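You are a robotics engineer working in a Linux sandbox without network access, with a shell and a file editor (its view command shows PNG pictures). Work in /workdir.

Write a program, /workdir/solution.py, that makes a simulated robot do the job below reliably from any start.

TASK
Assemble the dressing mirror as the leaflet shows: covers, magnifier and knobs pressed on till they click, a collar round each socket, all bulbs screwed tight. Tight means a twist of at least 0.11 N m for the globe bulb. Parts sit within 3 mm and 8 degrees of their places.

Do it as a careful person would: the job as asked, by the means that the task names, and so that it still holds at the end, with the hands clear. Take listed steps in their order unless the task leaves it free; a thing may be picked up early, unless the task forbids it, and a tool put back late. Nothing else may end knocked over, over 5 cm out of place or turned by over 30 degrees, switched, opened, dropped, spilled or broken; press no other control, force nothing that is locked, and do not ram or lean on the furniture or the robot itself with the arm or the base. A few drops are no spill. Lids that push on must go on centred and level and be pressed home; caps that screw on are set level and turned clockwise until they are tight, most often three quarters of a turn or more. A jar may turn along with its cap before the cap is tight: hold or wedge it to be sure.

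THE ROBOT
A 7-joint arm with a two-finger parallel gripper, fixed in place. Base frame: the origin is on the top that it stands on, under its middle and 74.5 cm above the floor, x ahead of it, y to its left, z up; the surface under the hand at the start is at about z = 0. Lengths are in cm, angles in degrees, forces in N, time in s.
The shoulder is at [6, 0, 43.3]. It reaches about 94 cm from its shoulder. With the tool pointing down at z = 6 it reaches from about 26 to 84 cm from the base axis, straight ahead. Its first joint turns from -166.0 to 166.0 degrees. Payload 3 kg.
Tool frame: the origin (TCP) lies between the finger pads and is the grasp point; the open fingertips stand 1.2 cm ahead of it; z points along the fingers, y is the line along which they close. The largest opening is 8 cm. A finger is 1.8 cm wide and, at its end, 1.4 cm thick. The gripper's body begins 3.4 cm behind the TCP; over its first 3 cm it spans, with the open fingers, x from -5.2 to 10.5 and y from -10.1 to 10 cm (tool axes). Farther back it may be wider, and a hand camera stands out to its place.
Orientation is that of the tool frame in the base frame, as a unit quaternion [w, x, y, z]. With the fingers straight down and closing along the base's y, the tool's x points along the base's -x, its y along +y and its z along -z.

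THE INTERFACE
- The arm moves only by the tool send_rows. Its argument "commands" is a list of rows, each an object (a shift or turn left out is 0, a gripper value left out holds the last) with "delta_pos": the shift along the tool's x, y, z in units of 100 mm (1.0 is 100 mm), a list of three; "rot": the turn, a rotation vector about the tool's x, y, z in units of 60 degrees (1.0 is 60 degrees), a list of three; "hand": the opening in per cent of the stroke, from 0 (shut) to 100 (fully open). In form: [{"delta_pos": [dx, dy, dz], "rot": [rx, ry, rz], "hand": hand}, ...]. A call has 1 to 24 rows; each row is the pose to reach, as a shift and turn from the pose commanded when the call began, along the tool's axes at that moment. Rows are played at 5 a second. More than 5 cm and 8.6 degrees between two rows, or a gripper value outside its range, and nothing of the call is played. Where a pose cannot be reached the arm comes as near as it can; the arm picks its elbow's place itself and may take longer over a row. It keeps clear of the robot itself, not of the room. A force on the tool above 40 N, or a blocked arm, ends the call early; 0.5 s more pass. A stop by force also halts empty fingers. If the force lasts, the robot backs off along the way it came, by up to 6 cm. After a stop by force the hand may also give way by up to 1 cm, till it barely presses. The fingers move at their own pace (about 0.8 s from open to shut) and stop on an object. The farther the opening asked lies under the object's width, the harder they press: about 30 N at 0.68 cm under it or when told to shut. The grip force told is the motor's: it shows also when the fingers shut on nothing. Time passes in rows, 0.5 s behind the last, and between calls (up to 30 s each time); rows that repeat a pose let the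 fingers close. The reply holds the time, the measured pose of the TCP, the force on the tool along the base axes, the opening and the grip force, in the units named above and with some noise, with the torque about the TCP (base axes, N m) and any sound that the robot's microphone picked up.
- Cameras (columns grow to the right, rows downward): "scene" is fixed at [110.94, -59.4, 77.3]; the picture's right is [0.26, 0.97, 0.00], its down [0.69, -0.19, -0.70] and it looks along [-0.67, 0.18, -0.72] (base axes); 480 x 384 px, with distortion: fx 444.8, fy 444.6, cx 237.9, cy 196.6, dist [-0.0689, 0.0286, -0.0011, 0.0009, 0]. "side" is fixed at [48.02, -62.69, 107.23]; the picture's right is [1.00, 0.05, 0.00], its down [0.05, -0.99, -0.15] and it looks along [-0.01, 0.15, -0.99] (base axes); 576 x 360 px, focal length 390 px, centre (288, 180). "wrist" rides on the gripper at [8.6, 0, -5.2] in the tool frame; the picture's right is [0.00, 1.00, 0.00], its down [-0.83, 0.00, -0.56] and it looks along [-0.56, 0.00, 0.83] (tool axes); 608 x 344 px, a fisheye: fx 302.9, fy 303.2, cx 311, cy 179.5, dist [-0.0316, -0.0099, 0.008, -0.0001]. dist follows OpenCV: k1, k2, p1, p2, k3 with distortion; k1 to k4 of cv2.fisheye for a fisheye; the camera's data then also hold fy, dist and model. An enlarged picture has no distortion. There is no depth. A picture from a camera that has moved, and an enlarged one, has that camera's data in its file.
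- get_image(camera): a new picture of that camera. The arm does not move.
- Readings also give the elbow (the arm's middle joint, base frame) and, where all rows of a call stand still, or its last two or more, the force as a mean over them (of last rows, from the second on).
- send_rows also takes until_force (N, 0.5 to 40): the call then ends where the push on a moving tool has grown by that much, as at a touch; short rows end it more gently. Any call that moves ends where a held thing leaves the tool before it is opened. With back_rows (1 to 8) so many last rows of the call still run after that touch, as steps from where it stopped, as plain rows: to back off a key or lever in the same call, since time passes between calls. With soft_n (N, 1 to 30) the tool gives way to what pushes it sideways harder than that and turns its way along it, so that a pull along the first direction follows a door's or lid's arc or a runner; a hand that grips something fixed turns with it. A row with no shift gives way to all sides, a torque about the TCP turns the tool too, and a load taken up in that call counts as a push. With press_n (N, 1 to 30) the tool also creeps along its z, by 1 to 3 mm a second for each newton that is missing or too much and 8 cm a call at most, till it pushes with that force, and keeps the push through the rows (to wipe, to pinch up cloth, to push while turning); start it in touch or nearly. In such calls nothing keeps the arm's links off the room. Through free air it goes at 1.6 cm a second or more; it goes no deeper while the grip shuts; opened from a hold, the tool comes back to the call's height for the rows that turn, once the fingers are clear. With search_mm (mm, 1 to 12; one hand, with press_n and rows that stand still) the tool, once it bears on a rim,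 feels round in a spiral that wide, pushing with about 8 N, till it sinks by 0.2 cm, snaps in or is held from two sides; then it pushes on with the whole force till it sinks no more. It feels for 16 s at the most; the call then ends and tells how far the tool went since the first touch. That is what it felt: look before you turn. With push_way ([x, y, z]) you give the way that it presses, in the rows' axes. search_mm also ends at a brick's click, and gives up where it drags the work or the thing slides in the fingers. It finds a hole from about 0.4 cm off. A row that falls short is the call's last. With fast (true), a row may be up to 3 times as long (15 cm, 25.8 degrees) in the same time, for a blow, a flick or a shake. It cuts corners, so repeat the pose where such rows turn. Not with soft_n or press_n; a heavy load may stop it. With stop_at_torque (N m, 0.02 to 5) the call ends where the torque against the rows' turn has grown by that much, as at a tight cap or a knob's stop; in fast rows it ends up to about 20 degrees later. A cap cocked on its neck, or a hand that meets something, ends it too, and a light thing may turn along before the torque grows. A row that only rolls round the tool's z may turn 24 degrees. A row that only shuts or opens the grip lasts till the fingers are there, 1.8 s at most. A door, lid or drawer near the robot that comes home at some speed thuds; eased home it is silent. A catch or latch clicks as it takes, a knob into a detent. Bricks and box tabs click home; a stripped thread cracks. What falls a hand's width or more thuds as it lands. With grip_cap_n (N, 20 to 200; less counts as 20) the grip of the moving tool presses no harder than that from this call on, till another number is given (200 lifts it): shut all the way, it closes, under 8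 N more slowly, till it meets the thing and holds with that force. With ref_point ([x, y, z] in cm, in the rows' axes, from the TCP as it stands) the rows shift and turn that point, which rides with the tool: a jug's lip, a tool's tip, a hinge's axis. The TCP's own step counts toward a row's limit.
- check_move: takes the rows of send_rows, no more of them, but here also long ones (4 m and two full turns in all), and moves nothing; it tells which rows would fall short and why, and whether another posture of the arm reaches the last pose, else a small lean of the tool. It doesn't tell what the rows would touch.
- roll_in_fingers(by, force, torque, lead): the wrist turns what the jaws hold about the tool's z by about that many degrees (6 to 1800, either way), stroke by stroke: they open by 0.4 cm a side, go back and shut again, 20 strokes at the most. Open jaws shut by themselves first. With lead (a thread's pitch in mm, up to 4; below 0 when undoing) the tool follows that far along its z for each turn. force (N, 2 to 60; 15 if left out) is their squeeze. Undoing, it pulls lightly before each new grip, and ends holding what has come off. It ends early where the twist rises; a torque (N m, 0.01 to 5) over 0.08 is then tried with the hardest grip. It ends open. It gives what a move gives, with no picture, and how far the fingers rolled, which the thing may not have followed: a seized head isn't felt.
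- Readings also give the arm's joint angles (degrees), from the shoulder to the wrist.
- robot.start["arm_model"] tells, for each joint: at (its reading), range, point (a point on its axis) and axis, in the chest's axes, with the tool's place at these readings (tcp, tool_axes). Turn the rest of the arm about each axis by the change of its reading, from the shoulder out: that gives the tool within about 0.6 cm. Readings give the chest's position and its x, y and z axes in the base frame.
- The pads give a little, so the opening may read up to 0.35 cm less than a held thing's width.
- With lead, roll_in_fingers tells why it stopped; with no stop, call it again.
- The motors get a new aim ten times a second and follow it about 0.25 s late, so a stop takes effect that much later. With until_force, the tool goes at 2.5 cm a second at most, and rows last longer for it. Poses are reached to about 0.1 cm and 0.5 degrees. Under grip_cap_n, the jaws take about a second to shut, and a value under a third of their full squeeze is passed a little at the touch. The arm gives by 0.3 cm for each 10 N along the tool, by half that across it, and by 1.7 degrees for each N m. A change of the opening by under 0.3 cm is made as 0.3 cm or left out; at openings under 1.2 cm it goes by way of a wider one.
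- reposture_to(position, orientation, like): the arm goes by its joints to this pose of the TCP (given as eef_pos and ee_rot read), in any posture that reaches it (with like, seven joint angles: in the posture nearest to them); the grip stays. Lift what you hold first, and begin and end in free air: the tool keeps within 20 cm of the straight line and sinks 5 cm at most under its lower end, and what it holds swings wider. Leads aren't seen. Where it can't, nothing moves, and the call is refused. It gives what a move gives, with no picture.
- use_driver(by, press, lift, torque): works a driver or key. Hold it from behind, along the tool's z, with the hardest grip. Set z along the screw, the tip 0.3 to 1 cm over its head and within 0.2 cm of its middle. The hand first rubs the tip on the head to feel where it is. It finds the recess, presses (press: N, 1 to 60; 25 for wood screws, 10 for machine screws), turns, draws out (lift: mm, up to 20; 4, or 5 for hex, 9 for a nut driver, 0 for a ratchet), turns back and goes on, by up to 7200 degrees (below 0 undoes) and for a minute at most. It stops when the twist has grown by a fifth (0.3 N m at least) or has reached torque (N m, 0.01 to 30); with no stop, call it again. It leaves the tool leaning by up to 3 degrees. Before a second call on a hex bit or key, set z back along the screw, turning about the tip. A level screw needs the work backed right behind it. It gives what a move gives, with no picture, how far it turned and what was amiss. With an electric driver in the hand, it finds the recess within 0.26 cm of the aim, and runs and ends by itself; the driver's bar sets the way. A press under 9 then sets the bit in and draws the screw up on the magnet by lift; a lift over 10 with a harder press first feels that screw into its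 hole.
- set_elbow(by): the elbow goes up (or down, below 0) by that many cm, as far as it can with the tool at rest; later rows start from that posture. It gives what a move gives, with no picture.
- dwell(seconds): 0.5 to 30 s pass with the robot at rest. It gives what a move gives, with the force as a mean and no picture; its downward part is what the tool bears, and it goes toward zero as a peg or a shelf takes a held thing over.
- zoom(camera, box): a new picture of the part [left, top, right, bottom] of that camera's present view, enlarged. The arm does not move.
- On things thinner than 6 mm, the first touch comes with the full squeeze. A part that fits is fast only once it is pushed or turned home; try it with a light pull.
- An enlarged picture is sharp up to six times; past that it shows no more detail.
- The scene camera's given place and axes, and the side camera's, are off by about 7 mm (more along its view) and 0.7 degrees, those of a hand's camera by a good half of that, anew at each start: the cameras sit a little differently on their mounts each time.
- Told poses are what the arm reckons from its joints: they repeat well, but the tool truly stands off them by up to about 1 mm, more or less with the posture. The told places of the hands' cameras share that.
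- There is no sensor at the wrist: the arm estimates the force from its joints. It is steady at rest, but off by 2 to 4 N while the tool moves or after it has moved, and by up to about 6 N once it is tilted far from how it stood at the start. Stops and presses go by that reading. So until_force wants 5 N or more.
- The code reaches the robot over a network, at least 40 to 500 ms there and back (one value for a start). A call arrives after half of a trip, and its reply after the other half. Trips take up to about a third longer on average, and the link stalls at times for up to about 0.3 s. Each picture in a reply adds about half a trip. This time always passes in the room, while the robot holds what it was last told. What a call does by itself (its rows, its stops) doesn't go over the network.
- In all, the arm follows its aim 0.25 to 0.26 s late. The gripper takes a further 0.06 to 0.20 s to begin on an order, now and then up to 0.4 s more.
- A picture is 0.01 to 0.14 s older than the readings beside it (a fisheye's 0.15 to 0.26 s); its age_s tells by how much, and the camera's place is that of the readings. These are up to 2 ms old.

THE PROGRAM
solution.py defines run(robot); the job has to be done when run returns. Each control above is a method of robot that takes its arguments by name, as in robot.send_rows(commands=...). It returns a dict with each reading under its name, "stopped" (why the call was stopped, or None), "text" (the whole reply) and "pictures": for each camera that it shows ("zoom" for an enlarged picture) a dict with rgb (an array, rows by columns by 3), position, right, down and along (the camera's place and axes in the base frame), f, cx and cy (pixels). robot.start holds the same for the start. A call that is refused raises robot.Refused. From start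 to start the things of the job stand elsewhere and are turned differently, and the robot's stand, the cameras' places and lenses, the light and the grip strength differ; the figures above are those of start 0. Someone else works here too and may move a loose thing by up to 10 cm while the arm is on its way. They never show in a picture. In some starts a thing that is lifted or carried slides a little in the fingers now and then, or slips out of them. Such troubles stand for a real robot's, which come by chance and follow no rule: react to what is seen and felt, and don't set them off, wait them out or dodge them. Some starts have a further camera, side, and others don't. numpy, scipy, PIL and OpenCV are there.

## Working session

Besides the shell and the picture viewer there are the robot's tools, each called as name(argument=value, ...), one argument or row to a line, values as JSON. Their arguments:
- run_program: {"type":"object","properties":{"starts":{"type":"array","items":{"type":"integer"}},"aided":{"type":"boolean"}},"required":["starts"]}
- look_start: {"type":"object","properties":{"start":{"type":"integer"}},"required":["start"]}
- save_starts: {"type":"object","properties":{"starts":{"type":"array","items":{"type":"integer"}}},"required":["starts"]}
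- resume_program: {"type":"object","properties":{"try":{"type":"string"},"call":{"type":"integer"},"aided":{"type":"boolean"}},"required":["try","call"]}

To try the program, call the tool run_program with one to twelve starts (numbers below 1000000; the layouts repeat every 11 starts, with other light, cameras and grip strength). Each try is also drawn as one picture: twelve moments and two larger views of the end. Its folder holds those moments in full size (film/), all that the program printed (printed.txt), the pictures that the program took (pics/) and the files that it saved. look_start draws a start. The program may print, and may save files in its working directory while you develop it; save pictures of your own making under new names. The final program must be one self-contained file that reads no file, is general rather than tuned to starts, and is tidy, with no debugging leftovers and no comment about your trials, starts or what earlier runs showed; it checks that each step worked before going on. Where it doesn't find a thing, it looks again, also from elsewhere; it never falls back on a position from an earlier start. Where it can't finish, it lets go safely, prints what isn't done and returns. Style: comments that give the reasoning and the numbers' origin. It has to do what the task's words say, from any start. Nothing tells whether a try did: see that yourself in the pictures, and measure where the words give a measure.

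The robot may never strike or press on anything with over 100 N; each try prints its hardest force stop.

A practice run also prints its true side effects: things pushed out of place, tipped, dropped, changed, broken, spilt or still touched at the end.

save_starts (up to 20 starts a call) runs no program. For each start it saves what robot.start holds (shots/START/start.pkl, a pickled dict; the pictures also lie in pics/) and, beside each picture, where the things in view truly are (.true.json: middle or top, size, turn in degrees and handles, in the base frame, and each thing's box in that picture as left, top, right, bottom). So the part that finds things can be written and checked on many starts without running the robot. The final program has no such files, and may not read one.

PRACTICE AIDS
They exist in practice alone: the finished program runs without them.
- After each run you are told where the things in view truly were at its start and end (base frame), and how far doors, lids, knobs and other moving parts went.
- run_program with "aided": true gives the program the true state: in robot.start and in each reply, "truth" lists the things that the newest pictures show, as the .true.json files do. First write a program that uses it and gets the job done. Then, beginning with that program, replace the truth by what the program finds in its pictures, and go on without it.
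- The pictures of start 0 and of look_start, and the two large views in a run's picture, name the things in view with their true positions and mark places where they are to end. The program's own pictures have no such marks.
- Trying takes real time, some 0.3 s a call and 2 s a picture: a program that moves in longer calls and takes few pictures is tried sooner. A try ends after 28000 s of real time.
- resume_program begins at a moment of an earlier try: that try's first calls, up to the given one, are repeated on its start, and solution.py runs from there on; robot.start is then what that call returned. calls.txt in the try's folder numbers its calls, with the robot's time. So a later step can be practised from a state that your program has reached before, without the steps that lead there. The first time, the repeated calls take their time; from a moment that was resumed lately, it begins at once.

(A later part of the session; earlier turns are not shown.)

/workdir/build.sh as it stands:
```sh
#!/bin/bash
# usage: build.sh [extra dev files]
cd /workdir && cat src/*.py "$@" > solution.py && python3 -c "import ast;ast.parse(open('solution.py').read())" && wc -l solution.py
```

```bash
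cd /workdir && cat src/e_see.py src/f_room.py
```

```text
# ------------------------------------------------------------------------------------------ outlines

FAINT = 0.1         # a step in the tint's logarithm that counts as half an edge; grain stays well under it


def outline(picture, contour, feet, axes, count):
    """For a turned shape at each of `feet`: `count` pixels round its outline, and the outward normals there."""
    heights, radii = np.array(contour.rings, np.float32).T
    middle, axes = heights.mean(), axes.astype(np.float32).reshape(-1, 1, 3)
    rays = (feet[:, None] + middle * axes - picture["position"]).astype(np.float32)
    distance = np.linalg.norm(rays, axis=-1, keepdims=True)
    rays /= distance
    right = unit(np.cross(picture["down"].astype(np.float32), rays))
    turns = (np.arange(count, dtype=np.float32)[:, None] + 0.5) / count

    def extents(normals):
        along = (normals * axes).sum(-1, keepdims=True)
        return along, (heights - middle) * along + radii * np.sqrt(np.maximum(1 - along ** 2, 0))

    if contour.shows == "flanks":
        normals = unit(np.cross(axes, rays)) * np.sign(turns - 0.5)
        points = feet[:, None] + (heights[0] + 2 * turns % 1 * np.ptp(heights)) * axes + radii[0] * normals
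    else:
        # Each outline point is where a plane through the camera touches the shape.
        square = np.cos(2 * np.pi * turns) * right + np.sin(2 * np.pi * turns) * np.cross(rays, right)
        normals = unit(square - rays * extents(square)[1].max(-1, keepdims=True) / distance)
        along, extent = extents(normals)
        ring = extent.argmax(-1)[..., None]
        points = feet[:, None] + heights[ring] * axes + radii[ring] * unit(normals - along * axes)
        if contour.shows == "tip":
            normals = normals * (along < 0.0)
    return project(picture, points), unit(normals @ camera_axes(picture)[:, :2].astype(np.float32))


def edges(picture, tint, blur):
    """The tint's gradients, scaled so that a clear edge counts nearly 1 on its crest whatever its contrast."""
    known = picture.setdefault("edges", {})
    if (tint, blur) not in known:
        logs = np.log(picture["rgb"].astype(np.float32) + 5.0) @ np.array(tint, np.float32).T
        logs = cv2.GaussianBlur(logs, (0, 0), blur) * (blur * math.sqrt(2 * math.pi) / 8)
        steps = np.dstack([cv2.Sobel(logs, -1, 1, 0), cv2.Sobel(logs, -1, 0, 1)])
        reach = 2 * round(2 * blur) + 1
        crest = cv2.dilate(np.linalg.norm(steps, axis=2), np.ones((reach, reach), np.uint8))
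        known[tint, blur] = steps / (crest[..., None] + FAINT)
    return known[tint, blur]


def match(picture, kind, feet, blur, axes=UP, count=48):
    """How well the kind's outlines lie on the picture's edges at each of `feet`, up to 1; `blur` is in cm."""
    scale = picture["f"] / max((feet.mean(0) - picture["position"]) @ picture["along"], 5.0)
    blur = max(round(2 * blur * scale) / 2, 1.0)
    total = 0.0
    for contour in kind.contours:
        pixels, normals = outline(picture, contour, feet, axes, count)
        steps = cv2.remap(edges(picture, contour.tint, blur), (pixels - 0.5).astype(np.float32), None, cv2.INTER_LINEAR)
        dx, dy = np.split(steps, 2, axis=-1)
        nx, ny = normals[..., :1], normals[..., 1:]
        across, along = dx * nx + dy * ny, np.linalg.norm(dx * ny - dy * nx, axis=-1)
        across = -contour.sign * across[..., 0] if contour.sign else np.linalg.norm(across, axis=-1)
        total += (across - along).mean(1)
    return total / len(kind.contours)


def grid(middle, half, step, yaw=0.0):
    count = math.ceil(half / step - 1e-6)
    x, y = np.meshgrid(*[step * np.arange(-count, count + 1)] * 2)
    return middle + np.stack([x, y, np.zeros_like(x)], -1) @ rot("z", yaw).T


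def fit_map(picture, kind, feet, blur, axis=UP):
    """`match` over a large grid, piece by piece and only where the picture shows something."""
    flat = feet.reshape(-1, 3)
    fits = np.zeros(len(flat), np.float32)
    shown = np.flatnonzero(in_view(picture, flat + kind.middle * axis))
    for first in range(0, len(shown), 6000):
        some = shown[first:first + 6000]
        fits[some] = match(picture, kind, flat[some], blur, axis, count=20)
    return fits.reshape(feet.shape[:2])


def locate(picture, kind, near, half):
    """The upright part of that kind that fits best within `half` of the foot `near`, at its height."""
    for step, blur in ((0.12, 0.1), (0.04, 0.04), (0.0125, 0.02)):
        feet = grid(near, half, step).reshape(-1, 3)
        fits = match(picture, kind, feet, blur)
        near, half = feet[fits.argmax()], 2 * step
    return Part(kind, near, float(fits.max()))


def candidates(picture, kind, feet):
    """The upright parts of that kind that the picture seems to show on a grid of feet 0.2 cm apart."""
    fits = fit_map(picture, kind, feet, 0.1)
    peaks = (fits == cv2.dilate(fits, np.ones((9, 9), np.uint8))) & (fits > 0.2)
    parts = [locate(picture, kind, foot, 0.2) for foot in feet[peaks][np.argsort(-fits[peaks])[:10]]]
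    return [part for part in parts if part.fit > 0.28 and right_colour(picture, part)]


def refine(pictures, kind, poses, spread, blur=0.05):
    """The numbers, within about `spread` of zero, whose `poses` (feet and axes) fit best, and that fit.

    Reflections make false optima, so the twelve best of each round breed the next. One picture tells depth only by
    size, so a slight pull keeps near zero whatever it leaves open.
    """
    random, best = np.random.default_rng(0), np.zeros((1, len(spread)))
    for share, sharper in ((0.7, 1.0), (0.2, 0.8), (0.1, 0.6), (0.04, 0.5)):
        parents = np.resize(best, (4000, len(spread)))
        tries = np.vstack([best, parents + share * spread * random.normal(size=parents.shape)])
        feet, axes = poses(tries)
        fits = np.mean([match(picture, kind, feet, blur * sharper, axes) for picture in pictures], 0)
        order = np.argsort(0.02 * np.linalg.norm(tries / spread, axis=1) - fits)
        best = tries[order[:12]]
    return best[0], float(fits[order[0]])


def polish(pictures, shape, part, reach, turn, blur):
    """The part, shifted by up to about `reach` and turned by up to about `turn` (radians), as `shape` fits best."""
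    def poses(values):
        axes = unit(part.axis + values[:, 3:] @ np.linalg.svd(part.axis[None])[2][1:])
        return part.middle + values[:, :3] - part.kind.middle * axes, axes

    values, fit = refine(pictures, shape, poses, vec(reach, reach, reach, turn, turn), blur)
    feet, axes = poses(values[None])
    return Part(part.kind, feet[0], fit, axes[0])


def spread_axes(step):
    """Directions from straight up to level, about `step` degrees apart."""
    return [rot("z", way) @ rot("y", tilt) @ UP for tilt in range(0, 91, step)
            for way in np.linspace(0, 360, max(round(360 * math.sin(math.radians(tilt)) / step), 1), endpoint=False)]


def tumbled(picture, kind, ground):
    """The parts of that kind, in any attitude, that the picture seems to show over a grid of points 0.3 cm apart."""
    attitudes = [(axis, 0.0) for axis in spread_axes(30)] if kind is not BULB else [(UP, lift) for lift in (-0.5, 1.0, 2.5)]
    feet, fits = [], []
    for axis, lift in attitudes:
        feet.append(ground + (kind.half_height(axis) + lift) * UP - kind.middle * axis)
        fits.append(fit_map(picture, kind.silhouette, feet[-1], 0.15, axis))
    best, fits = np.argmax(fits, 0), np.max(fits, 0)
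    peaks = np.argwhere((fits == cv2.dilate(fits, np.ones((9, 9), np.uint8))) & (fits > 0.25))
    return [Part(kind, feet[best[y, x]][y, x], float(fits[y, x]), attitudes[best[y, x]][0]) for y, x in peaks]


def measure(pictures, part):
    """Where a roughly known part lies, and how, from close pictures that were taken from different sides."""
    kind = part.kind

    def best(shape, starts, *search):
        return max((polish(pictures, shape, start, *search) for start in starts), key=lambda found: found.fit)

    if kind is BULB:        # the globe gives the place, the screw cap the attitude
        globe = best(BULB, [best(BULB, [part.turned(UP)], 1.5, 0.01, 0.2)], 0.2, 0.01, 0.05)
        if abs(globe.foot[2] - BOARD_TOP) < 0.3:        # only one that stands in the tray is at this height
            return globe.turned(UP)
        part = best(BARE_BULB, [globe.turned(axis) for axis in spread_axes(45)], 0.1, 0.35, 0.1)
        part = best(BARE_BULB, [part], 0.1, 0.1, 0.05)
        return Part(BULB, part.foot, globe.fit, part.axis)
    part = best(kind.silhouette, [part] + [part.turned(axis) for axis in spread_axes(60)], 1.0, 0.35, 0.2)
    # Only the rounded rim tells which end of a lying part is its top.
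    ends = [part, part.turned(-part.axis)]
    part = best(kind.silhouette, [end for end in ends if end.tilt < 115.0], 0.2, 0.2, 0.06)
    return part if part.tilt > 5.0 else part.turned(UP)


def right_colour(picture, part):
    """Whether the top of a part is as it should be; collars and the magnifier are matched by colour anyway."""
    if part.kind in (COLLAR, MAGNIFIER):
        return True
    top = at_height(part.middle, part.top - 0.15)
    size = 2 * round(0.75 * picture["f"] / np.linalg.norm(top - picture["position"])) + 1
    patch = cv2.getRectSubPix(picture["rgb"], (size, size), project(picture, top).tolist()).reshape(-1, 3) + 5.0
    red, green, blue = np.median(patch, axis=0)
    # Wood, brass and cloth are over 0.5 from grey in log(red / blue); a camera's colour cast is about 0.1.
    # Chrome also glints with the lamps.
    return abs(math.log(red / blue)) < 0.4 and (part.kind is not COVER or patch[:, 1].max() > 1.3 * green + 40.0)


def hides(picture, one, other, share):
    """Whether the two parts' middles show nearer to each other than that share of their radii."""
    first, second = (unit(part.middle - picture["position"]) for part in (one, other))
    gap = np.linalg.norm(first - second) * np.linalg.norm(one.foot - picture["position"])
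    return gap < share * (one.kind.radius + other.kind.radius)


# ------------------------------------------------------------------------------------------ the frame

class Frame:
    """Where the mirror's frame lies, and what is fitted to it."""

    HALF = vec(13.5, 11.75)

    def __init__(self, place=(0.0, 0.0, 0.0)):
        self.place = np.array(place, float)     # x, y and yaw
        self.fitted = set()                     # pairs of a kind and a seat

    @property
    def yaw(self):
        return self.place[2]

    def point(self, local):
        return at_height(self.place, 0.0) + np.asarray(local, float) @ rot("z", self.yaw).T

    def local(self, points):
        return (points - at_height(self.place, 0.0)) @ rot("z", self.yaw)

    def top(self, points, margin=0.0):
        """The height of the frame or its glass under the points; 0 beside it."""
        local = self.local(points)[..., :2]
        on_frame = (np.abs(local) < self.HALF + margin).all(-1)
        on_glass = (np.abs(local - (0.0, 3.0)) < vec(7.5, 8.0) + margin).all(-1)
        return np.where(on_glass, GLASS_TOP, np.where(on_frame, FRAME_TOP, 0.0))

    def features(self):
        """Pairs of a kind and a seat for all that stands on the frame."""
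        pegs = {(peg, seat) for peg, seats in STEPS.values() for seat in seats}
        return sorted(pegs | self.fitted, key=lambda feature: (feature[0].name, feature[1]))

    def landmarks(self):
        """The features that show the frame's place clearly. Collars sit loosely, so their sockets' mouths count."""
        marks = [(STUD, seat) for seat in STUDS if (COVER, seat) not in self.fitted]
        marks += [(MAGNIFIER if (MAGNIFIER, seat) in self.fitted else BOSS, seat) for seat in BOSSES]
        marks += [(KNOB, seat) for seat in SHAFTS if (KNOB, seat) in self.fitted]
        for seat in SOCKETS:
            marks.append((BULB if (BULB, seat) in self.fitted else MOUTH if (COLLAR, seat) in self.fitted else SOCKET, seat))
        return marks

    def search(self, picture, middle, half, step=0.4):
        """The place within `half` of `middle` at which the landmarks fit the picture best, and their mean fit."""
        marks = [(kind, seat) for kind, seat in self.landmarks() if kind is not STUD]
        rim = math.ceil(15.0 / step)
        feet = grid(at_height(middle, FRAME_TOP), half + rim * step, step)
        size = len(feet) - 2 * rim
        maps = {kind: cv2.dilate(fit_map(picture, kind, feet, step / 2), np.ones((3, 3), np.uint8)) for kind, _ in marks}
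        best = 0.0, self.place
        for yaw in range(0, 360, 2):
            shifts = np.round(np.array([seat for _, seat in marks]) @ rot("z", yaw).T / step).astype(int) + rim
            fits = sum(maps[kind][y:y + size, x:x + size] for (kind, _), (x, y, _) in zip(marks, shifts)) / len(marks)
            row, column = np.unravel_index(fits.argmax(), fits.shape)
            if fits[row, column] > best[0]:
                best = float(fits[row, column]), vec(*feet[rim + row, rim + column, :2], yaw)
        return best

    def adjust(self, pictures, error, half, calibrate=False):
        """Fits the frame's place, and with `calibrate` the camera's error, to the landmarks in told pictures.

        Returns the camera's error and the number of sightings that agree with the result.
        """
        sightings = []
        for told in pictures:
            picture = corrected(told, error)
            for kind, seat in self.landmarks():
                middle = kind.middle * UP
                if in_view(picture, self.point(seat) + middle):
                    mark = locate(picture, kind, self.point(seat), half)
                    if mark.fit > 0.42:
                        sightings.append((told, seat + middle, project(picture, mark.foot + middle)))
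        if len(sightings) < 2:
            return error, 0

        def misses(values):
            """In milliradians, which is about what a sighting is good to."""
            frame, camera = Frame(values[:3]), values[3:] if calibrate else error
            return np.array([(project(corrected(told, camera), frame.point(local)) - pixel) * 1000.0 / told["f"]
                             for told, local, pixel in sightings])

        def costs(values):
            # The camera's mount is good to about 0.4 cm and 0.4 degrees; the frame's yaw to about half a degree.
            return np.concatenate([misses(values).ravel(), values[3:] / 0.4, [(values[2] - self.yaw) / 0.5]])

        first = np.concatenate([self.place, error if calibrate else []])
        values = least_squares(costs, first, loss="soft_l1", f_scale=1.5).x
        agreeing = int((np.linalg.norm(misses(values), axis=1) < 8.0).sum())
        if agreeing >= 2:
            self.place = values[:3]
        return (values[3:] if calibrate else error), agreeing


# ------------------------------------------------------------------------------------------ room to move

def sheet(x, y, z):
    """Points at most 0.8 cm apart on a rectangle; x and y are ranges."""
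    xs, ys = (np.linspace(low, high, math.ceil((high - low) / 0.8) + 1) for low, high in (x, y))
    return np.array([[a, b, z] for a in xs for b in ys])


# The hand's underside in the tool's axes, as it shows in the mirror: its body, a box on one side and the camera
# on the other. The wrist above it only matters beside tall things.
HAND = np.vstack([sheet((-2.2, 2.2), (-10.1, 10.1), -3.4), sheet((-5.2, -2.2), (-1.6, 1.6), -3.4),
                  sheet((7.0, 10.5), (-1.4, 1.4), -4.4), sheet((-3.2, 3.2), (-10.1, 10.1), -5.0)[::3],
                  sheet((-9.0, 9.0), (-9.0, 9.0), -14.0)[::7]])


def hand_points(opening):
    """A finger is 1.4 cm thick at its tip and 2.7 cm at its root."""
    finger = np.vstack([sheet((-0.9, 0.9), (opening / 2, opening / 2 + thickness), z)
                        for thickness, z in ((1.4, FINGERTIP), (1.8, 0.0), (2.3, -1.2), (2.7, -2.4))])
    return np.vstack([HAND, finger, finger * (1.0, -1.0, 1.0)])


class Room:
    """How high things stand around the frame."""

    def __init__(self, frame):
        self.frame = frame
        self.backdrop = Frame(frame.place)      # the leaflet stays where it is when the frame is moved
        self.loose = []                         # parts that are still to be fitted
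        self.holes = []                         # where bulbs stand or stood in the tray

    def fixed(self):
        return [Part(kind, self.frame.point(seat)) for kind, seat in self.frame.features()]

    def without(self, foot):
        return [part for part in self.loose if apart(part.foot, foot) > 1.0]

    def lookalikes(self, part):
        """The known things that could be mistaken for the part; collars and the magnifier have their own colours."""
        return [other for other in self.loose + self.fixed()
                if other is not part and (other.kind is part.kind or part.kind not in (COLLAR, MAGNIFIER))]

    def ground(self, points):
        """The points at the height at which a loose part would most likely stand there."""
        return np.dstack([points[..., :2], np.maximum(self.frame.top(points), BOARD_TOP)])

    def furniture(self, points, margin):
        """The height of the robot's stand, or of the leaflet, which leans back by 30 degrees from 8 cm behind the frame."""
        x, y, _ = self.backdrop.local(points).T
        leaflet = np.clip((y + margin - Frame.HALF[1] - 7.5) * math.sqrt(3.0), 0.0, 27.0) * (np.abs(x) < 25.0) * (y < 42.0)
        stand = 10.0 * (points[:, 0] < 16.5 + margin) * (np.abs(points[:, 1] - 5.0) < 17.5 + margin)
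        return np.maximum(leaflet, stand)

    def heights(self, points, margin, without=None):
        """The top of what stands within `margin` of each point, leaving out what stands at `without`."""
        heights = np.maximum(self.frame.top(points, margin), self.furniture(points, margin))
        for hole in self.holes:
            heights = np.maximum(heights, TRAY_TOP * (np.hypot(*(points - hole)[:, :2].T) < 6.0 + margin))
        for part in self.loose + self.fixed():
            if without is None or apart(part.foot, without) > 1.0:
                out = np.maximum(np.hypot(*(points - part.middle)[:, :2].T) - margin, 0.0)
                top = part.top
                if part.kind is BULB:
                    top = top - GLOBE + np.sqrt(np.maximum(GLOBE ** 2 - out ** 2, 0.0))
                heights = np.maximum(heights, top * (out < part.kind.radius))
        return heights

    def clearance(self, pose, shape, margin, without=None, floor=TABLE_TOP):
        """By how much the points `shape`, which ride with the tool, stay above everything."""
        points = pose.point + shape @ pose.axes.T
        return float((points[:, 2] - np.maximum(self.heights(points, margin, without), floor)).min())
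```

```bash
cd /workdir && sed -n 1,300p src/g_job.py
```

```text
# ------------------------------------------------------------------------------------------ the job

@dataclass
class Grip:
    """How a part sits in the fingers."""
    kind: Kind
    foot: np.ndarray        # in the tool's axes
    lean: float             # the tool's lean at which the part stands upright

    @classmethod
    def planned(cls, kind, lean, aside=0.0, higher=0.0):
        """The usual grip, or one that is so far `aside` on the pads and `higher` by that share of the part."""
        up = tool_axes(0.0, lean).T @ UP
        if kind is BULB:    # by the globe's middle; leaning, nearer the pads' ends, which adds reach
            return cls(kind, vec(0.3 * lean, 0.0, 0.5 * abs(lean)) / 40.0 - GLOBE_HEIGHT * up, lean)
        # Low on its side, but so that the fingertips stay 0.35 or 0.45 cm off the frame when it is pressed home.
        height = (0.55 if kind is COVER else 0.65) + higher * kind.height
        return cls(kind, vec(aside, 0.0, FINGERTIP - 0.2) - height * up, lean)

    def pose(self, foot, yaw, tilt=0.0):
        """The tool's pose that has the part's foot there, tilted towards `yaw` by so much."""
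        return Pose(foot - tool_axes(yaw, self.lean + tilt) @ self.foot, yaw, self.lean + tilt)

    def points(self):
        """The part's underside in the tool's axes."""
        rings = ((0.0, 0.7),) + GLOBE_RINGS[:7:3] if self.kind is BULB else ((0.0, self.kind.radius),)
        points = np.array([radius * heading(turn) + height * UP for height, radius in rings for turn in range(0, 360, 30)])
        return self.foot + points @ tool_axes(0.0, self.lean)


class Job:
    ATTEMPTS = 8
    TURNS = (0, 90, -90, 45, -45, 135, -135, 20, -20, 70, -70, 110, -110, 160, -160, 180)    # from the frame's yaw
    INNER, OUTER = 33.0, 75.0       # between these radii round the shoulder the upright hand is free at any height used

    def __init__(self, robot):
        self.robot = robot
        self.arm = Arm(robot)
        self.eyes = Eyes(robot, self.arm)
        self.frame = Frame()
        self.room = None
        self.grip = None
        self.source = None          # the held part as it lay, and the yaw and tilt with which it was taken
        self.spare = None           # a free spot, from which a part has been taken
        self.dropped = False        # whether anything has slipped out of the fingers yet
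        self.mistaken = []          # parts that a survey showed and a closer look did not

    # ---- moving

    def yaws(self, point):
        """Yaws for the hand at that point, the handiest first, that leave joint 7 well inside its range."""
        return [self.frame.yaw + turn for turn in self.TURNS if -172 < last_joint(point, self.frame.yaw + turn) < 92]

    def route(self, goal, opening=None):
        """Up, across and down, as low as is clear: what slips out of the fingers should not fall far."""
        start = self.arm.aim
        stops = [start, goal]
        if apart(start.point, goal.point) > 8.0 or abs(wrap(start.yaw - goal.yaw)) > 10.0:
            # The hand has no room to turn beside the robot's stand.
            stops[1:1] = [pose.shifted(heading(bearing(pose.point)) * (self.INNER - apart(pose.point, SHOULDER)))
                          for pose in stops if apart(pose.point, SHOULDER) < self.INNER]
        shape = hand_points(max(opening or 0.0, self.arm.width))
        if self.grip:
            shape = np.vstack([shape, self.grip.points()])
        legs = list(zip(stops, stops[1:]))
        floor = max(pose.point[2] - self.room.clearance(pose, shape, 1.0)
                    for leg in legs for pose in [leg[0]] + between(*leg, 1.5, arc=True)) + 0.9
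        stops = [pose.raised_to(max(pose.point[2], floor)) for pose in stops]
        poses = between(start, stops[0], 3.0) + stops[:1]
        for leg in zip(stops, stops[1:]):
            poses += between(*leg, 4.0, arc=True)
        return poses + stops[-1:] + between(stops[-1], goal, 2.0)

    def travel(self, goal, opening=None):
        if self.arm.go(self.route(goal, opening), opening):
            raise Trouble("the arm was stopped on its way")
        if abs(goal.lean) < 10.0:
            self.arm.keep_elbow_up()

    def can_travel(self, goal, *onward):
        """Whether the arm reaches all of the way to `goal`, and the poses `onward` from there."""
        poses = self.route(goal)
        return self.arm.reaches(*poses[::-math.ceil(len(poses) / 18)][::-1], *onward)

    def over(self, point, z, yaw):
        """The upright hand over the point, or as near to that as it reaches."""
        radius = np.clip(apart(point, SHOULDER), inner_reach(z), self.OUTER)
        return Pose(at_height(SHOULDER + radius * heading(bearing(point)), z), yaw)

    def overlook(self, spot):
        """Goes where the camera, which sees from straight down to 50 degrees ahead, has 16 cm round the spot in view."""
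        for back in (8.0, 14.0):
            for yaw in self.yaws(spot):
                pose = self.over(spot - back * heading(yaw), 26.0, yaw)
                if self.room.clearance(pose, hand_points(FULL_OPENING), 2.0) > 2.0 and self.can_travel(pose):
                    self.travel(pose, None if self.grip else FULL_OPENING)
                    return True
        return False

    # ---- looking

    def frame_guesses(self):
        """Places for the frame: from the fixed cameras first, then from a sweep with the hand camera."""
        for camera in ("scene", "side"):
            if camera in self.robot.start["pictures"]:
                yield self.frame.search(dict(self.robot.start["pictures"][camera]), vec(20.0, 0.0, 0.0), 70.0)
        for turn in (0, -35, 35, -70, 70, -105, 105):
            spot = at_height(SHOULDER + 55.0 * heading(turn), 0.0)
            self.arm.go(between(self.arm.aim, self.arm.aim.raised_to(40.0), 4.0))
            self.arm.go(between(self.arm.aim, Pose(spot - 12.0 * heading(turn) + 40.0 * UP, turn), 4.0, arc=True))
            yield self.frame.search(self.eyes.look(ball_corners(spot, 30.0)), spot, 25.0)

    def refind_frame(self, half):
        """Looks for the frame from above, up to `half` from where it was thought to be."""
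        middle = self.frame.point((0.0, 0.0, FRAME_TOP))
        if not self.overlook(middle):
            return False
        told = self.eyes.told(ball_corners(middle, 14.0 + half))
        fit, place = self.frame.search(corrected(told, self.eyes.error), middle, half)
        if fit < 0.35:
            return False
        self.frame.place = place
        return self.frame.adjust([told], self.eyes.error, 1.0)[1] >= 4

    def frame_picture(self):
        marks = self.frame.point([seat for _, seat in self.frame.landmarks()])
        shown = marks[in_view(self.eyes.view(), marks + UP)]
        return self.eyes.told(np.vstack([ball_corners(mark + UP, 2.5) for mark in (shown if len(shown) else marks)]))

    def find_frame(self):
        # The hand may start just over the leaflet.
        self.arm.move(self.arm.aim.raised_to(max(self.arm.point[2], 35.0)), FULL_OPENING)
        for fit, place in self.frame_guesses():
            if fit > 0.33:
                self.frame.place = place
                self.room = Room(self.frame)
                self.arm.go(between(self.arm.aim, Pose(self.frame.point((-8.0, 0.0, 35.0)), place[2]), 4.0, arc=True))
                if self.refind_frame(14.0):
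                    return
        raise Trouble("the frame was not found")

    def calibrate(self):
        """Views with the hand turned opposite ways part the camera's error from the frame's place."""
        pictures = [self.frame_picture()]
        for x, y, z, turn in ((0, -3, 18, 90), (10.5, 0, 12, 0), (0, 3, 15, -90), (-10.5, 0, 12, 0)):
            pose = Pose(self.frame.point((x, y, z)), self.frame.yaw + turn)
            if pose.yaw in self.yaws(pose.point) and self.can_travel(pose):
                self.travel(pose)
                pictures.append(self.frame_picture())
        error = self.eyes.error
        for half in (1.4, 0.4):
            error, agreeing = self.frame.adjust(pictures, error, half, calibrate=True)
        if agreeing < 16:
            raise Trouble("the views of the frame do not agree")
        self.eyes.error = error

    def missing(self, kind):
        return [seat for seat in STEPS[kind][1] if (kind, seat) not in self.frame.fitted]

    def loose(self, kind):
        return [part for part in self.room.loose if part.kind is kind]

    def ruled_out(self, part):
        """The leaflet shows pictures of the parts, and a closer look may already have disproved this one."""
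        return (self.room.furniture(part.middle[None], 0.0)[0] > 0.0
                or any(other.kind is part.kind and apart(part.middle, other.middle) < 0.8 for other in self.mistaken))

    def survey(self, spot):
        """Renews the list of loose parts within 16 cm of the spot, from four enlarged pictures."""
        if not self.overlook(spot):
            return
        room, yaw, views, seen = self.room, self.arm.aim.yaw, [], []
        for turn in (45, 135, 225, 315):
            middle = at_height(spot + 11.3 * heading(yaw + turn), BOARD_TOP)
            picture = self.eyes.look(middle + box_corners((-10.5, -10.5, 0.0), (10.5, 10.5, 6.0)) @ rot("z", yaw).T)
            views.append((picture, middle))
            feet = room.ground(grid(middle, 8.4, 0.2, yaw))
            seen += [part for kind in STEPS if self.missing(kind) for part in candidates(picture, kind, feet)]
        before = room.loose
        room.loose = [part for part in before if np.abs((part.foot - spot) @ rot("z", yaw))[:2].max() > 16.0]
        # A collar's hole looks like a knob or a cover, so the kinds that are surest claim their spots first.
        for kind in (MAGNIFIER, COLLAR, KNOB, BULB, COVER):
            for part in sorted((part for part in seen if part.kind is kind), key=lambda part: -part.fit):
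                if not (self.ruled_out(part) or any(hides(picture, part, other, 0.8) for other in room.loose + room.fixed())):
                    same = [other for other in before if other.kind is kind and apart(other.foot, part.foot) < 0.4]
                    part.tries, part.stray = (same[0].tries, same[0].stray) if same else (0, self.dropped)
                    room.loose.append(part)
            surplus = sorted(self.loose(kind), key=lambda part: -part.fit)[len(self.missing(kind)):]
            room.loose = [part for part in room.loose if part not in surplus]
        room.holes += [part.foot for part in self.loose(BULB) if not part.stray]
        for kind in STEPS:
            if self.dropped and len(self.loose(kind)) < len(self.missing(kind)):
                self.hunt(kind, [(picture, room.ground(grid(middle, 8.4, 0.3, yaw))) for picture, middle in views])

    def hunt(self, kind, views):
        """Adds the likeliest fallen part of that kind to the loose ones; `views` are pictures and the ground in them."""
        guesses = [(part, picture) for picture, ground in views for part in tumbled(picture, kind, ground)
                   if not any(hides(picture, part, other, 0.4) for other in self.room.lookalikes(part))]
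        parts = []
        for guess, picture in sorted(guesses, key=lambda pair: -pair[0].fit)[:8]:
            part = polish([picture], kind.silhouette, guess, 0.4, 0.3, 0.1)
            if part.fit > 0.4 and right_colour(picture, part) and not self.ruled_out(part):
                part.stray = True
                parts.append(part)
        self.room.loose += sorted(parts, key=lambda part: -part.fit)[:1]

    def find(self, kind):
        """The next loose part of that kind to be taken."""
        # Fallen parts go first, as they may lie on others. Small parts go from the frame outwards, so that none is
        # carried over the rest; bulbs from the robot outwards, so that a leaning hand has room behind it.
        end, first = (1.0, SHOULDER) if kind is BULB else (-1.0, self.frame.place)
        spots = [self.frame.point((end * x, y, 0.0))
                 for x, y in ((30, -10), (30, 10), (0, -6), (48, -4), (0, 8), (-28, -4))]
        for index, spot in enumerate(spots + [None]):
            if len(self.loose(kind)) >= (len(self.missing(kind)) if index < 2 else 1):
                return min(self.loose(kind), key=lambda part: (part.tries // 2, not part.stray, apart(part.foot, first)))
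            if spot is not None:
                self.survey(spot)
        self.mistaken = []
        raise Trouble(f"no loose {kind.name} is to be seen")

    def close_up(self, part):
        """The part measured from near by. Its size in the picture tells which surface it stands on."""
        picture = self.eyes.look(ball_corners(part.foot + part.kind.middle * UP, part.kind.radius + 2.5))
        levels = [part.foot[2]] if part.foot[2] > BOARD_TOP or part.kind is BULB else [BOARD_TOP, TABLE_TOP]
        return max((locate(picture, part.kind, at_height(part.foot, z), 1.5) for z in levels), key=lambda found: found.fit)

    def examine(self, part):
        """A stray part measured from two sides, as it may lie in any way and at any height."""
        pictures, first = [], self.arm.aim.yaw
        for turn in (0.0, 90.0, -90.0):
            pose = self.over(part.middle, part.top + 7.0, first + turn)
            if not pictures or len(pictures) < 2 and self.can_travel(pose):
                self.travel(pose)
                pictures.append(self.eyes.look(ball_corners(part.middle, part.kind.radius + part.kind.height / 2 + 2.5)))
        found = measure(pictures, part)
        if any(np.linalg.norm(found.middle - other.middle) < 1.0 for other in self.room.lookalikes(part)):
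            found.fit = 0.0
        return found

    def check_grip(self):
        """Measures how the part now sits in the fingers: it may have slid or turned between the pads."""
        grip, arm = self.grip, self.arm
        kind, pivot = (BARE_BULB, GLOBE_HEIGHT) if grip.kind is BULB else (grip.kind, grip.kind.height * 0.7)
        middle = (grip.foot + pivot * tool_axes(0.0, grip.lean).T @ UP) * (1.0, 0.0, 1.0)

        def in_tool(values):
            """Feet and axes for shifts along the tool's axes, and turns about its y and x."""
            lean, roll = np.radians(grip.lean + values[:, 3]), np.radians(values[:, 4])
            axes = np.stack([-np.sin(lean) * np.cos(roll), np.sin(roll), -np.cos(lean) * np.cos(roll)], 1)
            return middle + values[:, :3] - pivot * axes, axes

        def in_room(values):
            feet, axes = in_tool(values)
            return arm.point + feet @ arm.axes.T, axes @ arm.axes.T

        picture = self.eyes.look(ball_corners(arm.point + arm.axes @ (middle + grip.foot) / 2, kind.radius + kind.height / 2 + 1))
        roll = 2.5 if kind is BARE_BULB else 0.5        # flat pads keep a cylinder from rolling, but not a globe
        _, unmoved = refine([picture], kind, in_room, vec(0.07, 0.06, 0.07, 1.0, roll / 4))
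        values, moved = refine([picture], kind, in_room, vec(0.35, 0.06, 0.4, 4.0, roll))
        self.note_grip(picture, values, (unmoved, moved))
        # The picture's own errors reach 0.15 cm, so the grip as taken stands unless another fits clearly better.
        if moved > max(unmoved + 0.06, 0.3):
            self.grip = Grip(grip.kind, in_tool(values[None])[0][0], grip.lean + values[3])

    def note_grip(self, *_):
        pass

    # ---- picking up and letting go

    def ways(self, part):
        """Yaws and leans with which the fingers close across the part's axis, the best first."""
        radius, out, ways = apart(part.foot, SHOULDER), bearing(part.foot), []
        if not part.tilt:
            # At either end of the upright hand's reach the part is taken leaning.
            if radius < inner_reach(part.top + 4.0):
                ways += [(out + turn, -25.0) for turn in (0, 15, -15)]
            if radius < 78.0:
                ways += [(yaw, 0.0) for yaw in self.yaws(part.foot)]
            if part.kind is BULB:
                return ways + [(out + turn, lean) for lean in (15.0, 25.0, 33.0, 40.0) for turn in (0, 12, -12)]
        costs = {}
        for yaw in math.degrees(math.atan2(part.axis[1], part.axis[0])) + np.arange(0.0, 360.0, 15.0):
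            askew = abs(part.axis @ heading(yaw + 90.0))
            for lean in (0.0, -12.0, 12.0, -25.0, 25.0, -40.0, 40.0):
                to_right = abs(lean - part.tilt_towards(yaw))
                # Flat pads straighten a cylinder, but not a globe; and a bulb cannot be stood up and taken anew.
                if askew < 0.02 and to_right < 46.0 if part.kind is BULB else askew < 0.3:
                    costs[yaw, lean] = 60.0 * askew + 0.4 * abs(lean) + max(to_right - 25.0, 0.0)
        return ways + sorted(costs, key=costs.get)

    def plan_grasp(self, part):
        """A grip, the tool's pose and the opening for it, within reach and with room for the hand; else None."""
        kind, out, ways = part.kind, heading(bearing(part.foot)), self.ways(part)
        floor = part.middle[2] - kind.half_height(-part.axis)
        failed = max(part.tries - 1, 0)     # what has not worked goes to the end of the list
        # The arm is coarse at either end of its reach, so keep some in hand if possible. Tight fits come last.
        for spare, gap, tight in ((1.0, 0.6, False), (0.0, 0.6, False), (0.0, 0.35, True)):
```

```bash
cd /workdir && sed -n 300,600p src/g_job.py; cat dev/log.py dev/slip.py dev/nobulb.py
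```

```text
        for spare, gap, tight in ((1.0, 0.6, False), (0.0, 0.6, False), (0.0, 0.35, True)):
            opening = 2 * (kind.radius + gap)
            shape = hand_points(opening)
            for yaw, lean in ways[failed:] + ways[:failed]:
                tilt = part.tilt_towards(yaw)
                foot = part.turned(tool_axes(yaw, tilt) @ -UP).foot
                # A leaning finger has one low corner; the part is held near that.
                holds = [(np.clip(lean / 50.0, -0.4, 0.4), 0.0)]
                if tight:
                    holds += [(aside, higher) for higher in (0.0, 0.3) for aside in (0.0, 0.55, -0.55)]
                for hold in holds:
                    grip = Grip.planned(kind, lean - tilt, *hold)
                    pose = grip.pose(foot, yaw, tilt)
                    if self.room.clearance(pose, shape, gap / 2, part.foot, floor) > 0.1:
                        if self.can_travel(self.viewpoint(part, pose), pose.shifted(5.0 * UP),
                                           pose.shifted(spare * out), pose.shifted(-spare * out), pose):
                            return grip, pose, opening
                        break
        return None

    def viewpoint(self, part, grasp):
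        """From where to measure a part that is to be taken in the pose `grasp`."""
        if grasp.lean < 0.0 and not part.stray:
            return grasp.shifted(6.0 * UP)
        return self.over(part.middle, part.top + 6.0, grasp.yaw)

    def approach(self, part):
        """Goes over the part and measures it. Returns the plan for its grasp."""
        part.tries += 1
        plan = None if part.stray else self.plan_grasp(part)
        self.travel(self.viewpoint(part, plan[1] if plan else Pose(part.foot, self.yaws(part.foot)[0])), FULL_OPENING)
        found = self.examine(part) if part.stray else self.close_up(part)
        if found.fit < 0.33:
            self.room.loose.remove(part)
            self.mistaken.append(part)
            self.survey(part.foot)
            raise Trouble(f"the {part.kind.name} is not where it was seen")
        part.foot, part.axis = found.foot, found.axis
        plan = self.plan_grasp(part)
        if not plan:
            raise Trouble(f"the fingers cannot get at the {part.kind.name}")
        return plan

    def fetch(self, part):
        arm, kind = self.arm, part.kind
        grip, pose, opening = self.approach(part)
        self.travel(pose.shifted((part.top - part.middle[2] + 3.0) * UP), opening)
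        # Beside the board a fingertip may land on its edge; that leaves enough of the part to hold.
        if arm.creep(pose, step=0.5) and np.linalg.norm(arm.point - pose.point) > 0.45:
            raise Trouble(f"the fingers were stopped short of the {kind.name}")
        self.room.loose.remove(part)
        arm.set_opening(0.0, grip_cap_n=25 if kind is BULB else 40)
        self.grip = Grip(kind, arm.axes.T @ (part.foot - arm.point) * (1.0, 0.0, 1.0), grip.lean)
        self.source = part, pose.yaw, pose.lean - grip.lean
        if not part.stray and part.foot[2] <= BOARD_TOP:
            self.spare = part.foot
        if not self.holding() or arm.move(arm.aim.shifted(3.0 * UP), step=0.75) or not self.holding():
            raise Trouble(f"the {kind.name} is not in the fingers")
        if kind is not BULB and (part.tilt or abs(grip.lean) > 30.0):
            self.source = self.standing_place() or self.source
            raise Trouble(f"the {kind.name} has to be stood up first")

    def standing_place(self):
        """Where and how to set the held part down. These parts are flat: from a tilt of 50 degrees they tip onto their feet."""
        part = Part(self.grip.kind, self.spare)
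        part.stray = True
        most = 25.0 if abs(self.grip.lean) < 70.0 else 40.0
        tilt = np.clip(self.grip.lean, -most, most) - self.grip.lean
        for turn in self.TURNS:
            pose = self.grip.pose(part.foot, bearing(part.foot) + turn, tilt)
            lowest = pose.shifted(self.headroom(pose, 0.0) * UP)
            if (lowest.point[2] < pose.point[2] + 3.0 and self.room.clearance(lowest, hand_points(self.arm.width + 1.2), 0.5) > 0.0
                    and self.can_travel(pose.shifted(4.5 * UP), pose)):
                return part, pose.yaw, tilt
        return None

    def headroom(self, pose, least):
        """How far over the pose, if over `least`, the hand has to stay for its body to keep off things."""
        return max(0.4 - self.room.clearance(pose, HAND, 0.0, floor=BOARD_TOP), least)

    def holding(self):
        """The pads give, so the opening reads 0.1 to 0.2 cm under the part's width; a part held askew is wider."""
        return self.grip is not None and -0.4 < self.arm.width - 2 * self.grip.kind.radius < 0.35

    def release(self):
        """Opens just enough to leave the part alone."""
        self.arm.set_opening(2 * self.grip.kind.radius + 1.0)
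        self.grip = None

    def rise(self, by=6.0):
        self.arm.move(self.arm.aim.shifted(by * UP), step=2.0)

    def let_go(self):
        """After a mishap: lays a held part back as it was, and lifts the hand clear."""
        if self.holding():
            part, yaw, tilt = self.source
            self.travel(self.grip.pose(part.foot + 4.5 * UP, yaw, tilt))
            self.check_grip()
            pose = self.grip.pose(part.foot, yaw, tilt)
            self.arm.move(pose.shifted(4.0 * UP))
            self.arm.creep(pose.shifted(self.headroom(pose, -1.0) * UP))
            self.room.loose.append(part)
        if self.grip:
            self.release()
        self.rise()

    def recover(self):
        lost = self.grip is not None and not self.holding()
        self.let_go()
        spot = self.arm.point
        if abs(self.arm.joints[2]) > 45.0:
            self.travel(self.over(self.frame.point((0.0, -5.0, 0.0)), 34.0, self.frame.yaw))
            self.arm.straighten()
        if lost:
            self.dropped = True
            self.survey(spot)

    # ---- fitting

    def hover(self, seat, height, yaw):
        """Brings the upright hand over a seat and measures the frame from there: it may have been shifted."""
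        for _ in range(3):
            self.travel(Pose(self.frame.point(seat) + height * UP, yaw), None if self.grip else FULL_OPENING)
            if self.frame.adjust([self.frame_picture()], self.eyes.error, 0.6)[1] >= 2:
                return
            if not self.refind_frame(14.0):
                break
        raise Trouble("the frame is not where it was")

    def place_yaw(self, seat):
        foot, shape = self.frame.point(seat), hand_points(2 * self.grip.kind.radius + 1.0)
        for yaw in self.yaws(foot):
            pose = self.grip.pose(foot, yaw)
            if self.room.clearance(pose, shape, 0.25, without=foot) > 0.15 and self.can_travel(pose.shifted(5.0 * UP), pose):
                return yaw
        raise Trouble(f"there is no room for the fingers at the {self.grip.kind.name}'s place")

    def line_up(self, seat):
        """Brings the held part over its peg, measuring both on the spot. Returns the pose that seats it."""
        yaw = self.place_yaw(seat)
        self.hover(seat, 4.5 + np.linalg.norm(self.grip.foot), yaw)
        self.travel(self.grip.pose(self.frame.point(seat) + 4.5 * UP, yaw))
        self.check_grip()
        pose = self.grip.pose(self.frame.point(seat), yaw)
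        if self.arm.move(pose.shifted(3.5 * UP), step=0.8) or not self.holding():
            raise Trouble(f"the {self.grip.kind.name} did not get over its place")
        return pose

    def lower(self, seat):
        """Lowers the held part onto its peg and presses it, if it is one that clicks. Returns whether it went on."""
        arm, kind = self.arm, self.grip.kind
        pose = self.line_up(seat)
        rest = pose.point[2] + RESTS[kind]
        arm.snapped = False
        if arm.creep(pose.shifted(-0.15 * UP), step=0.25, force=6.0) not in ("", "touch"):
            raise Trouble(f"the {kind.name} was stopped short of its place")
        if rest + 0.2 < arm.point[2] < pose.point[2] + STEPS[kind][0].height + 0.5:     # it stands on the rim
            arm.feel_around(0.4)
        if not self.holding() or abs(arm.point[2] - rest) > 0.5:
            return arm.snapped
        if kind in (COLLAR, BULB):
            return True
        arm.press_till_snap(lowest=pose.point[2] - 0.3)
        return arm.snapped

    def put(self, seat):
        kind = self.grip.kind
        for _ in range(2):
            if self.lower(seat):
                return self.release()
            self.rise(3.0)
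            if not self.holding():
                break
        raise Trouble(f"the {kind.name} does not go onto its {STEPS[kind][0].name}")

    def screw(self, seat, height):
        """Turns a bulb that stands in its socket, that far over its place, till it is tight."""
        arm, home = self.arm, self.frame.point(seat) + GLOBE_HEIGHT * UP
        # With the fingers open round the globe, the hand can come upright about its middle.
        if arm.move(Pose(home + height * UP, arm.aim.yaw), 2 * GLOBE + 1.0, step=0.5):
            raise Trouble("the hand was stopped at the bulb")
        for _ in range(4):
            # The hand follows the thread down, so its height tells the turns that are left; one is to spare.
            turns = (arm.point[2] - home[2]) / PITCH + 1.0
            if turns < 0.2:
                break
            # The torque asked is well over the 0.11 N m needed, because its reading is only good to 0.08.
            reply = arm.read(self.robot.roll_in_fingers(by=min(360 * turns, 1800), force=15, torque=0.3, lead=10 * PITCH))
            arm.adopt()
            if "torque asked" in (reply["stopped"] or ""):
                return
        raise Trouble("the bulb does not get tight")

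    def inspect(self, kind, seat):
        """How far over its place a part of that kind is seen on the peg; None if there is none."""
        peg = MOUTH if kind is BULB else STEPS[kind][0]
        for yaw in [self.arm.aim.yaw] + self.yaws(self.frame.point(seat))[:3]:
            self.hover(seat, kind.height + 6.0, yaw)
            foot = self.frame.point(seat)
            picture = self.eyes.look(ball_corners(foot + kind.middle * UP, kind.radius + 2.0))
            shift, fit = refine([picture], kind.on_glass() if seat in STUDS else kind,
                                lambda shifts: (foot + shifts, UP), vec(0.15, 0.15, 0.5))
            self.note_seat(kind, shift, fit, picture, foot)
            if fit > 0.33 and apart(shift, (0.0, 0.0)) < 0.4:
                return float(shift[2])
            if locate(picture, peg, foot, 0.3).fit > 0.45:
                return None
        # Something covers the peg. If it has clicked or got tight, it is the part.
        return 0.0 if (kind, seat) in self.frame.fitted else None

    def note_seat(self, *_):
        pass

    def mount(self, kind, seat, height):
        """Makes a part fast on the seat. `height` is that of one that has already come to lie on the peg, or None."""
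        foot = self.frame.point(seat)
        if height is None:
            self.fetch(self.find(kind))
            self.put(seat)
            height = RESTS[kind]
        else:
            self.room.loose = self.room.without(foot)
            if kind is BULB:
                self.travel(Pose(foot + (height + GLOBE_HEIGHT + 4.0) * UP, self.arm.aim.yaw))
            elif kind is not COLLAR or height >= 0.5:
                self.room.loose.append(Part(kind, foot + height * UP))
                self.fetch(self.room.loose[-1])
                self.put(seat)
        if kind is BULB:
            self.screw(seat, height)
        self.rise()

    def fit(self, kind, seat):
        """Fits one part and checks it. After a mishap it goes on from what the seat shows."""
        for attempt in range(self.ATTEMPTS):
            try:
                if attempt:
                    self.recover()
                if seat in self.missing(kind):
                    self.mount(kind, seat, self.inspect(kind, seat) if attempt else None)
                    self.frame.fitted.add((kind, seat))
                height = self.inspect(kind, seat)
                if height is not None and (height < 0.5 or kind not in (COLLAR, BULB)):
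                    return
                self.frame.fitted.remove((kind, seat))
                raise Trouble(f"the {kind.name} is not in its place")
            except Trouble as trouble:
                print(f"Trying again: {trouble}.")
        raise Trouble(f"a {kind.name} could not be fitted")

    def assemble(self):
        self.find_frame()
        self.calibrate()
        for x in (28.0, -28.0):     # the bulbs' tray lies off one end of the frame, the small parts off the other
            self.survey(self.frame.point((x, 0.0, 0.0)))
        for kind in STEPS:
            for seat in self.missing(kind):
                self.fit(kind, seat)


def run(robot):
    job = Job(robot)
    for stage in (job.assemble, job.let_go):
        try:
            stage()
        except (Trouble, robot.Refused) as trouble:
            print(f"Stopped: {trouble}.")
    left = [f"{len(job.missing(kind))} x {kind.name}" for kind in STEPS if job.missing(kind)]
    print("Not fitted: " + ", ".join(left) if left else "The mirror is assembled.")


# ---- development log (not part of the final program)
import pickle, time, traceback
np.set_printoptions(precision=2, suppress=True, linewidth=200)
LOG = open("log.txt", "w"); KEPT = []; LAST = {}
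SKIP = ("t","eef_pos","ee_rot","force","mean force","ft_torque","width","finger_force","joint angles","elbow","chest position","chest axes","stopped","joints allow a turn about the tool's z of")
def log(*a):
    print(f"{LAST.get('t', 0):6.1f} #{LAST.get('n', 0)}", *a, file=LOG, flush=True)
def keep(tag, picture, **more):
    p = {k: v for k, v in picture.items() if k not in ("edges", "rgb")}
    KEPT.append(dict(p, jpg=cv2.imencode(".png", picture["rgb"])[1].tobytes(), tag=tag, t=LAST.get("t"), **more))
class Spy:
    def __init__(s, robot): s.r = robot; s.start = robot.start; s.Refused = robot.Refused
    def __getattr__(s, name):
        def call(**kw):
            out = getattr(s.r, name)(**kw); LAST["n"] = LAST.get("n", 0) + 1
            if "t" in out: LAST["t"] = out["t"]
            if "joint angles" in out: LAST["r"] = out; LAST.setdefault("elbows", []).append(out["elbow"])
            opts = {k: v for k, v in kw.items() if k not in ("commands", "push_way", "box", "camera")}
            if name == "check_move":
                if "fall short" in out["text"]: log("   check:", out["text"][:110].replace("\n", " "))
            elif name != "zoom" and (opts or out.get("stopped") or out.get("heard") not in (None, "snap") or "out of reach" in out["text"]):
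                log("   ", name[:4], opts, "p", np.array(out["eef_pos"]), "F", np.array(out["force"]), "w", out["width"], "ff", out["finger_force"],
                    out.get("heard") or "", (out.get("stopped") or "").replace("the force on the tool changed by as much as was asked; the commanded pose now lies on the row's line, as far along as the tool got", "TOUCH")[:150], "SHORT" if "out of reach" in out["text"] else "",
                    " | ".join(l for l in out["text"].split("\n") if l.split(":")[0] not in SKIP) if name == "roll_in_fingers" or "search_mm" in kw else "")
            return out
        return call
def wrap_method(cls, name, after):
    old = getattr(cls, name)
    def new(self, *a, **k):
        out = old(self, *a, **k); after(self, out, *a, **k); return out
    setattr(cls, name, new)
wrap_method(Frame, "search", lambda s, o, *a, **k: log("search", round(o[0], 2), o[1]))
wrap_method(Frame, "adjust", lambda s, o, p, *a, **k: log("adjust", s.place, o[1], o[0] if k else ""))
wrap_method(Job, "survey", lambda s, o, spot: log("survey", spot[:2], " ".join(f"{p.kind.name[:3]}{p.fit*100:.0f}" + ("" if p.foot[2] < 1 else "^") + "?" * p.stray for p in s.room.loose)))
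wrap_method(Job, "close_up", lambda s, o, p: log("close", p.kind.name, o.foot, round(o.fit, 2), "moved", (o.foot - p.foot)))
wrap_method(Job, "examine", lambda s, o, p: log("examine", p.kind.name, o.foot, "fit", round(o.fit, 2), "tilt", round(o.tilt), "moved", (o.middle - p.middle)))
wrap_method(Job, "hunt", lambda s, o, k, v: log("hunt", k.name, [(p.middle, round(p.fit, 2), round(p.tilt)) for p in s.loose(k) if p.stray]))
wrap_method(Job, "standing_place", lambda s, o: log("standing", s.grip.lean, o and (o[0].foot, round(o[1]), round(o[2]))))
_measure = measure
def measure(pictures, part):
    found = _measure(pictures, part)
    for p in pictures: keep("measure", p, kind=part.kind.name, foot=found.foot, axis=found.axis, fit=found.fit, guess=part.foot, guess_axis=part.axis)
    return found
wrap_method(Job, "plan_grasp", lambda s, o, p, *a: log("PLAN", p.kind.name, "r", round(apart(p.foot, SHOULDER), 1), *(("lean", round(o[1].lean), "turn", round(wrap(o[1].yaw - s.frame.yaw)), "grip", round(o[0].lean), o[0].foot, round(o[2], 1)) if o else ("NONE",))))
wrap_method(Job, "fetch", lambda s, o, k: log("held", s.grip.foot, "joints", np.round(LAST["r"]["joint angles"])))
wrap_method(Job, "line_up", lambda s, o, seat: log("lined", seat, "turn", round(o.yaw - s.frame.yaw), "lean", round(o.lean, 1), "seat pose", o.point, "off", (s.arm.point - o.point)[:2], "joints", np.round(LAST["r"]["joint angles"])))
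def note_grip(s, picture, values, fit):
    log("grip", values, np.round(fit, 2), "SLID" if fit[1] > max(0.3, fit[0] + 0.06) else ""); keep("grip", picture, kind=s.grip.kind.name, foot=s.grip.foot, lean=s.grip.lean, point=s.arm.point, axes=s.arm.axes, values=values)
Job.note_grip = note_grip
def note_seat(s, kind, shift, fit, picture, foot):
    log("seated", kind.name, shift, round(fit, 2)); keep("seat", picture, kind=kind.name, foot=foot, shift=shift, fit=fit)
Job.note_seat = note_seat
_pts = Arm.press_till_snap
def press_till_snap(s, lowest):
    trace, old = [], s.play
    def play(*a, **k):
        out = old(*a, **k); trace.append(f"{s.point[2] - lowest - 0.3:.2f}/{s.load:.0f}{'*' * s.snapped}"); return out
    s.play = play; _pts(s, lowest); del s.play
    log("pressed", " ".join(trace), "F", np.array(LAST["r"]["force"]))
Arm.press_till_snap = press_till_snap
_print = print
def print(*a, **k):
    _print(*a, **k)
    if "file" not in k: log("PRINT", *a)
_run = run
def run(robot):
    t0 = time.time()
    try:
        _run(Spy(robot))
    except Exception:
        print(traceback.format_exc()[-900:])
    pickle.dump(KEPT, open("kept.pkl", "wb"))
    log("elbow y max", np.max(LAST["elbows"], 0), "min", np.min(LAST["elbows"], 0))
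    print("real", round(time.time() - t0))


# ---- development: opens the fingers on the way, once for each seat, to exercise the recovery
SLIP = dict(random=None, armed=False, kinds=(COLLAR,), share=1.0)
_fit = Job.fit
def fit(self, kind, seat):
    if SLIP["random"] is None: SLIP["random"] = np.random.default_rng(int(abs(self.eyes.error[0]) * 1e6))
    SLIP["armed"] = kind in SLIP["kinds"] and SLIP["random"].random() < SLIP["share"]
    _fit(self, kind, seat)
Job.fit = fit
_travel = Job.travel
def travel(self, goal, opening=None):
    if not (SLIP["armed"] and self.holding()): return _travel(self, goal, opening)
    SLIP["armed"] = False
    poses = self.route(goal); cut = int(SLIP["random"].integers(0, len(poses)))
    if cut + 2 > 24:
        self.arm.go(poses[:cut - 10]); poses = poses[cut - 10:]; cut = 10
    rows = self.arm.rows(poses[:cut + 2])
    for row in rows[cut:]: row["hand"] = 100.0 * min((2 * self.grip.kind.radius + 0.8) / 8, 1)
    self.arm.read(self.robot.send_rows(commands=rows)); self.arm.adopt()
    log("FORCED DROP", self.grip.kind.name, self.frame.local(self.arm.point))
    raise Trouble("forced drop")
Job.travel = travel
_fit_nb = Job.fit
Job.fit = lambda s, kind, seat: None if kind is BULB else _fit_nb(s, kind, seat)
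```

```bash
cd /workdir && ./build.sh dev/log.py dev/slip.py dev/nobulb.py && ls runs | tail -8
```

```text
1444 solution.py
018_start9
019_start0
020_start0
020_start3
020_start4
020_start6
020_start7
020_start9
```

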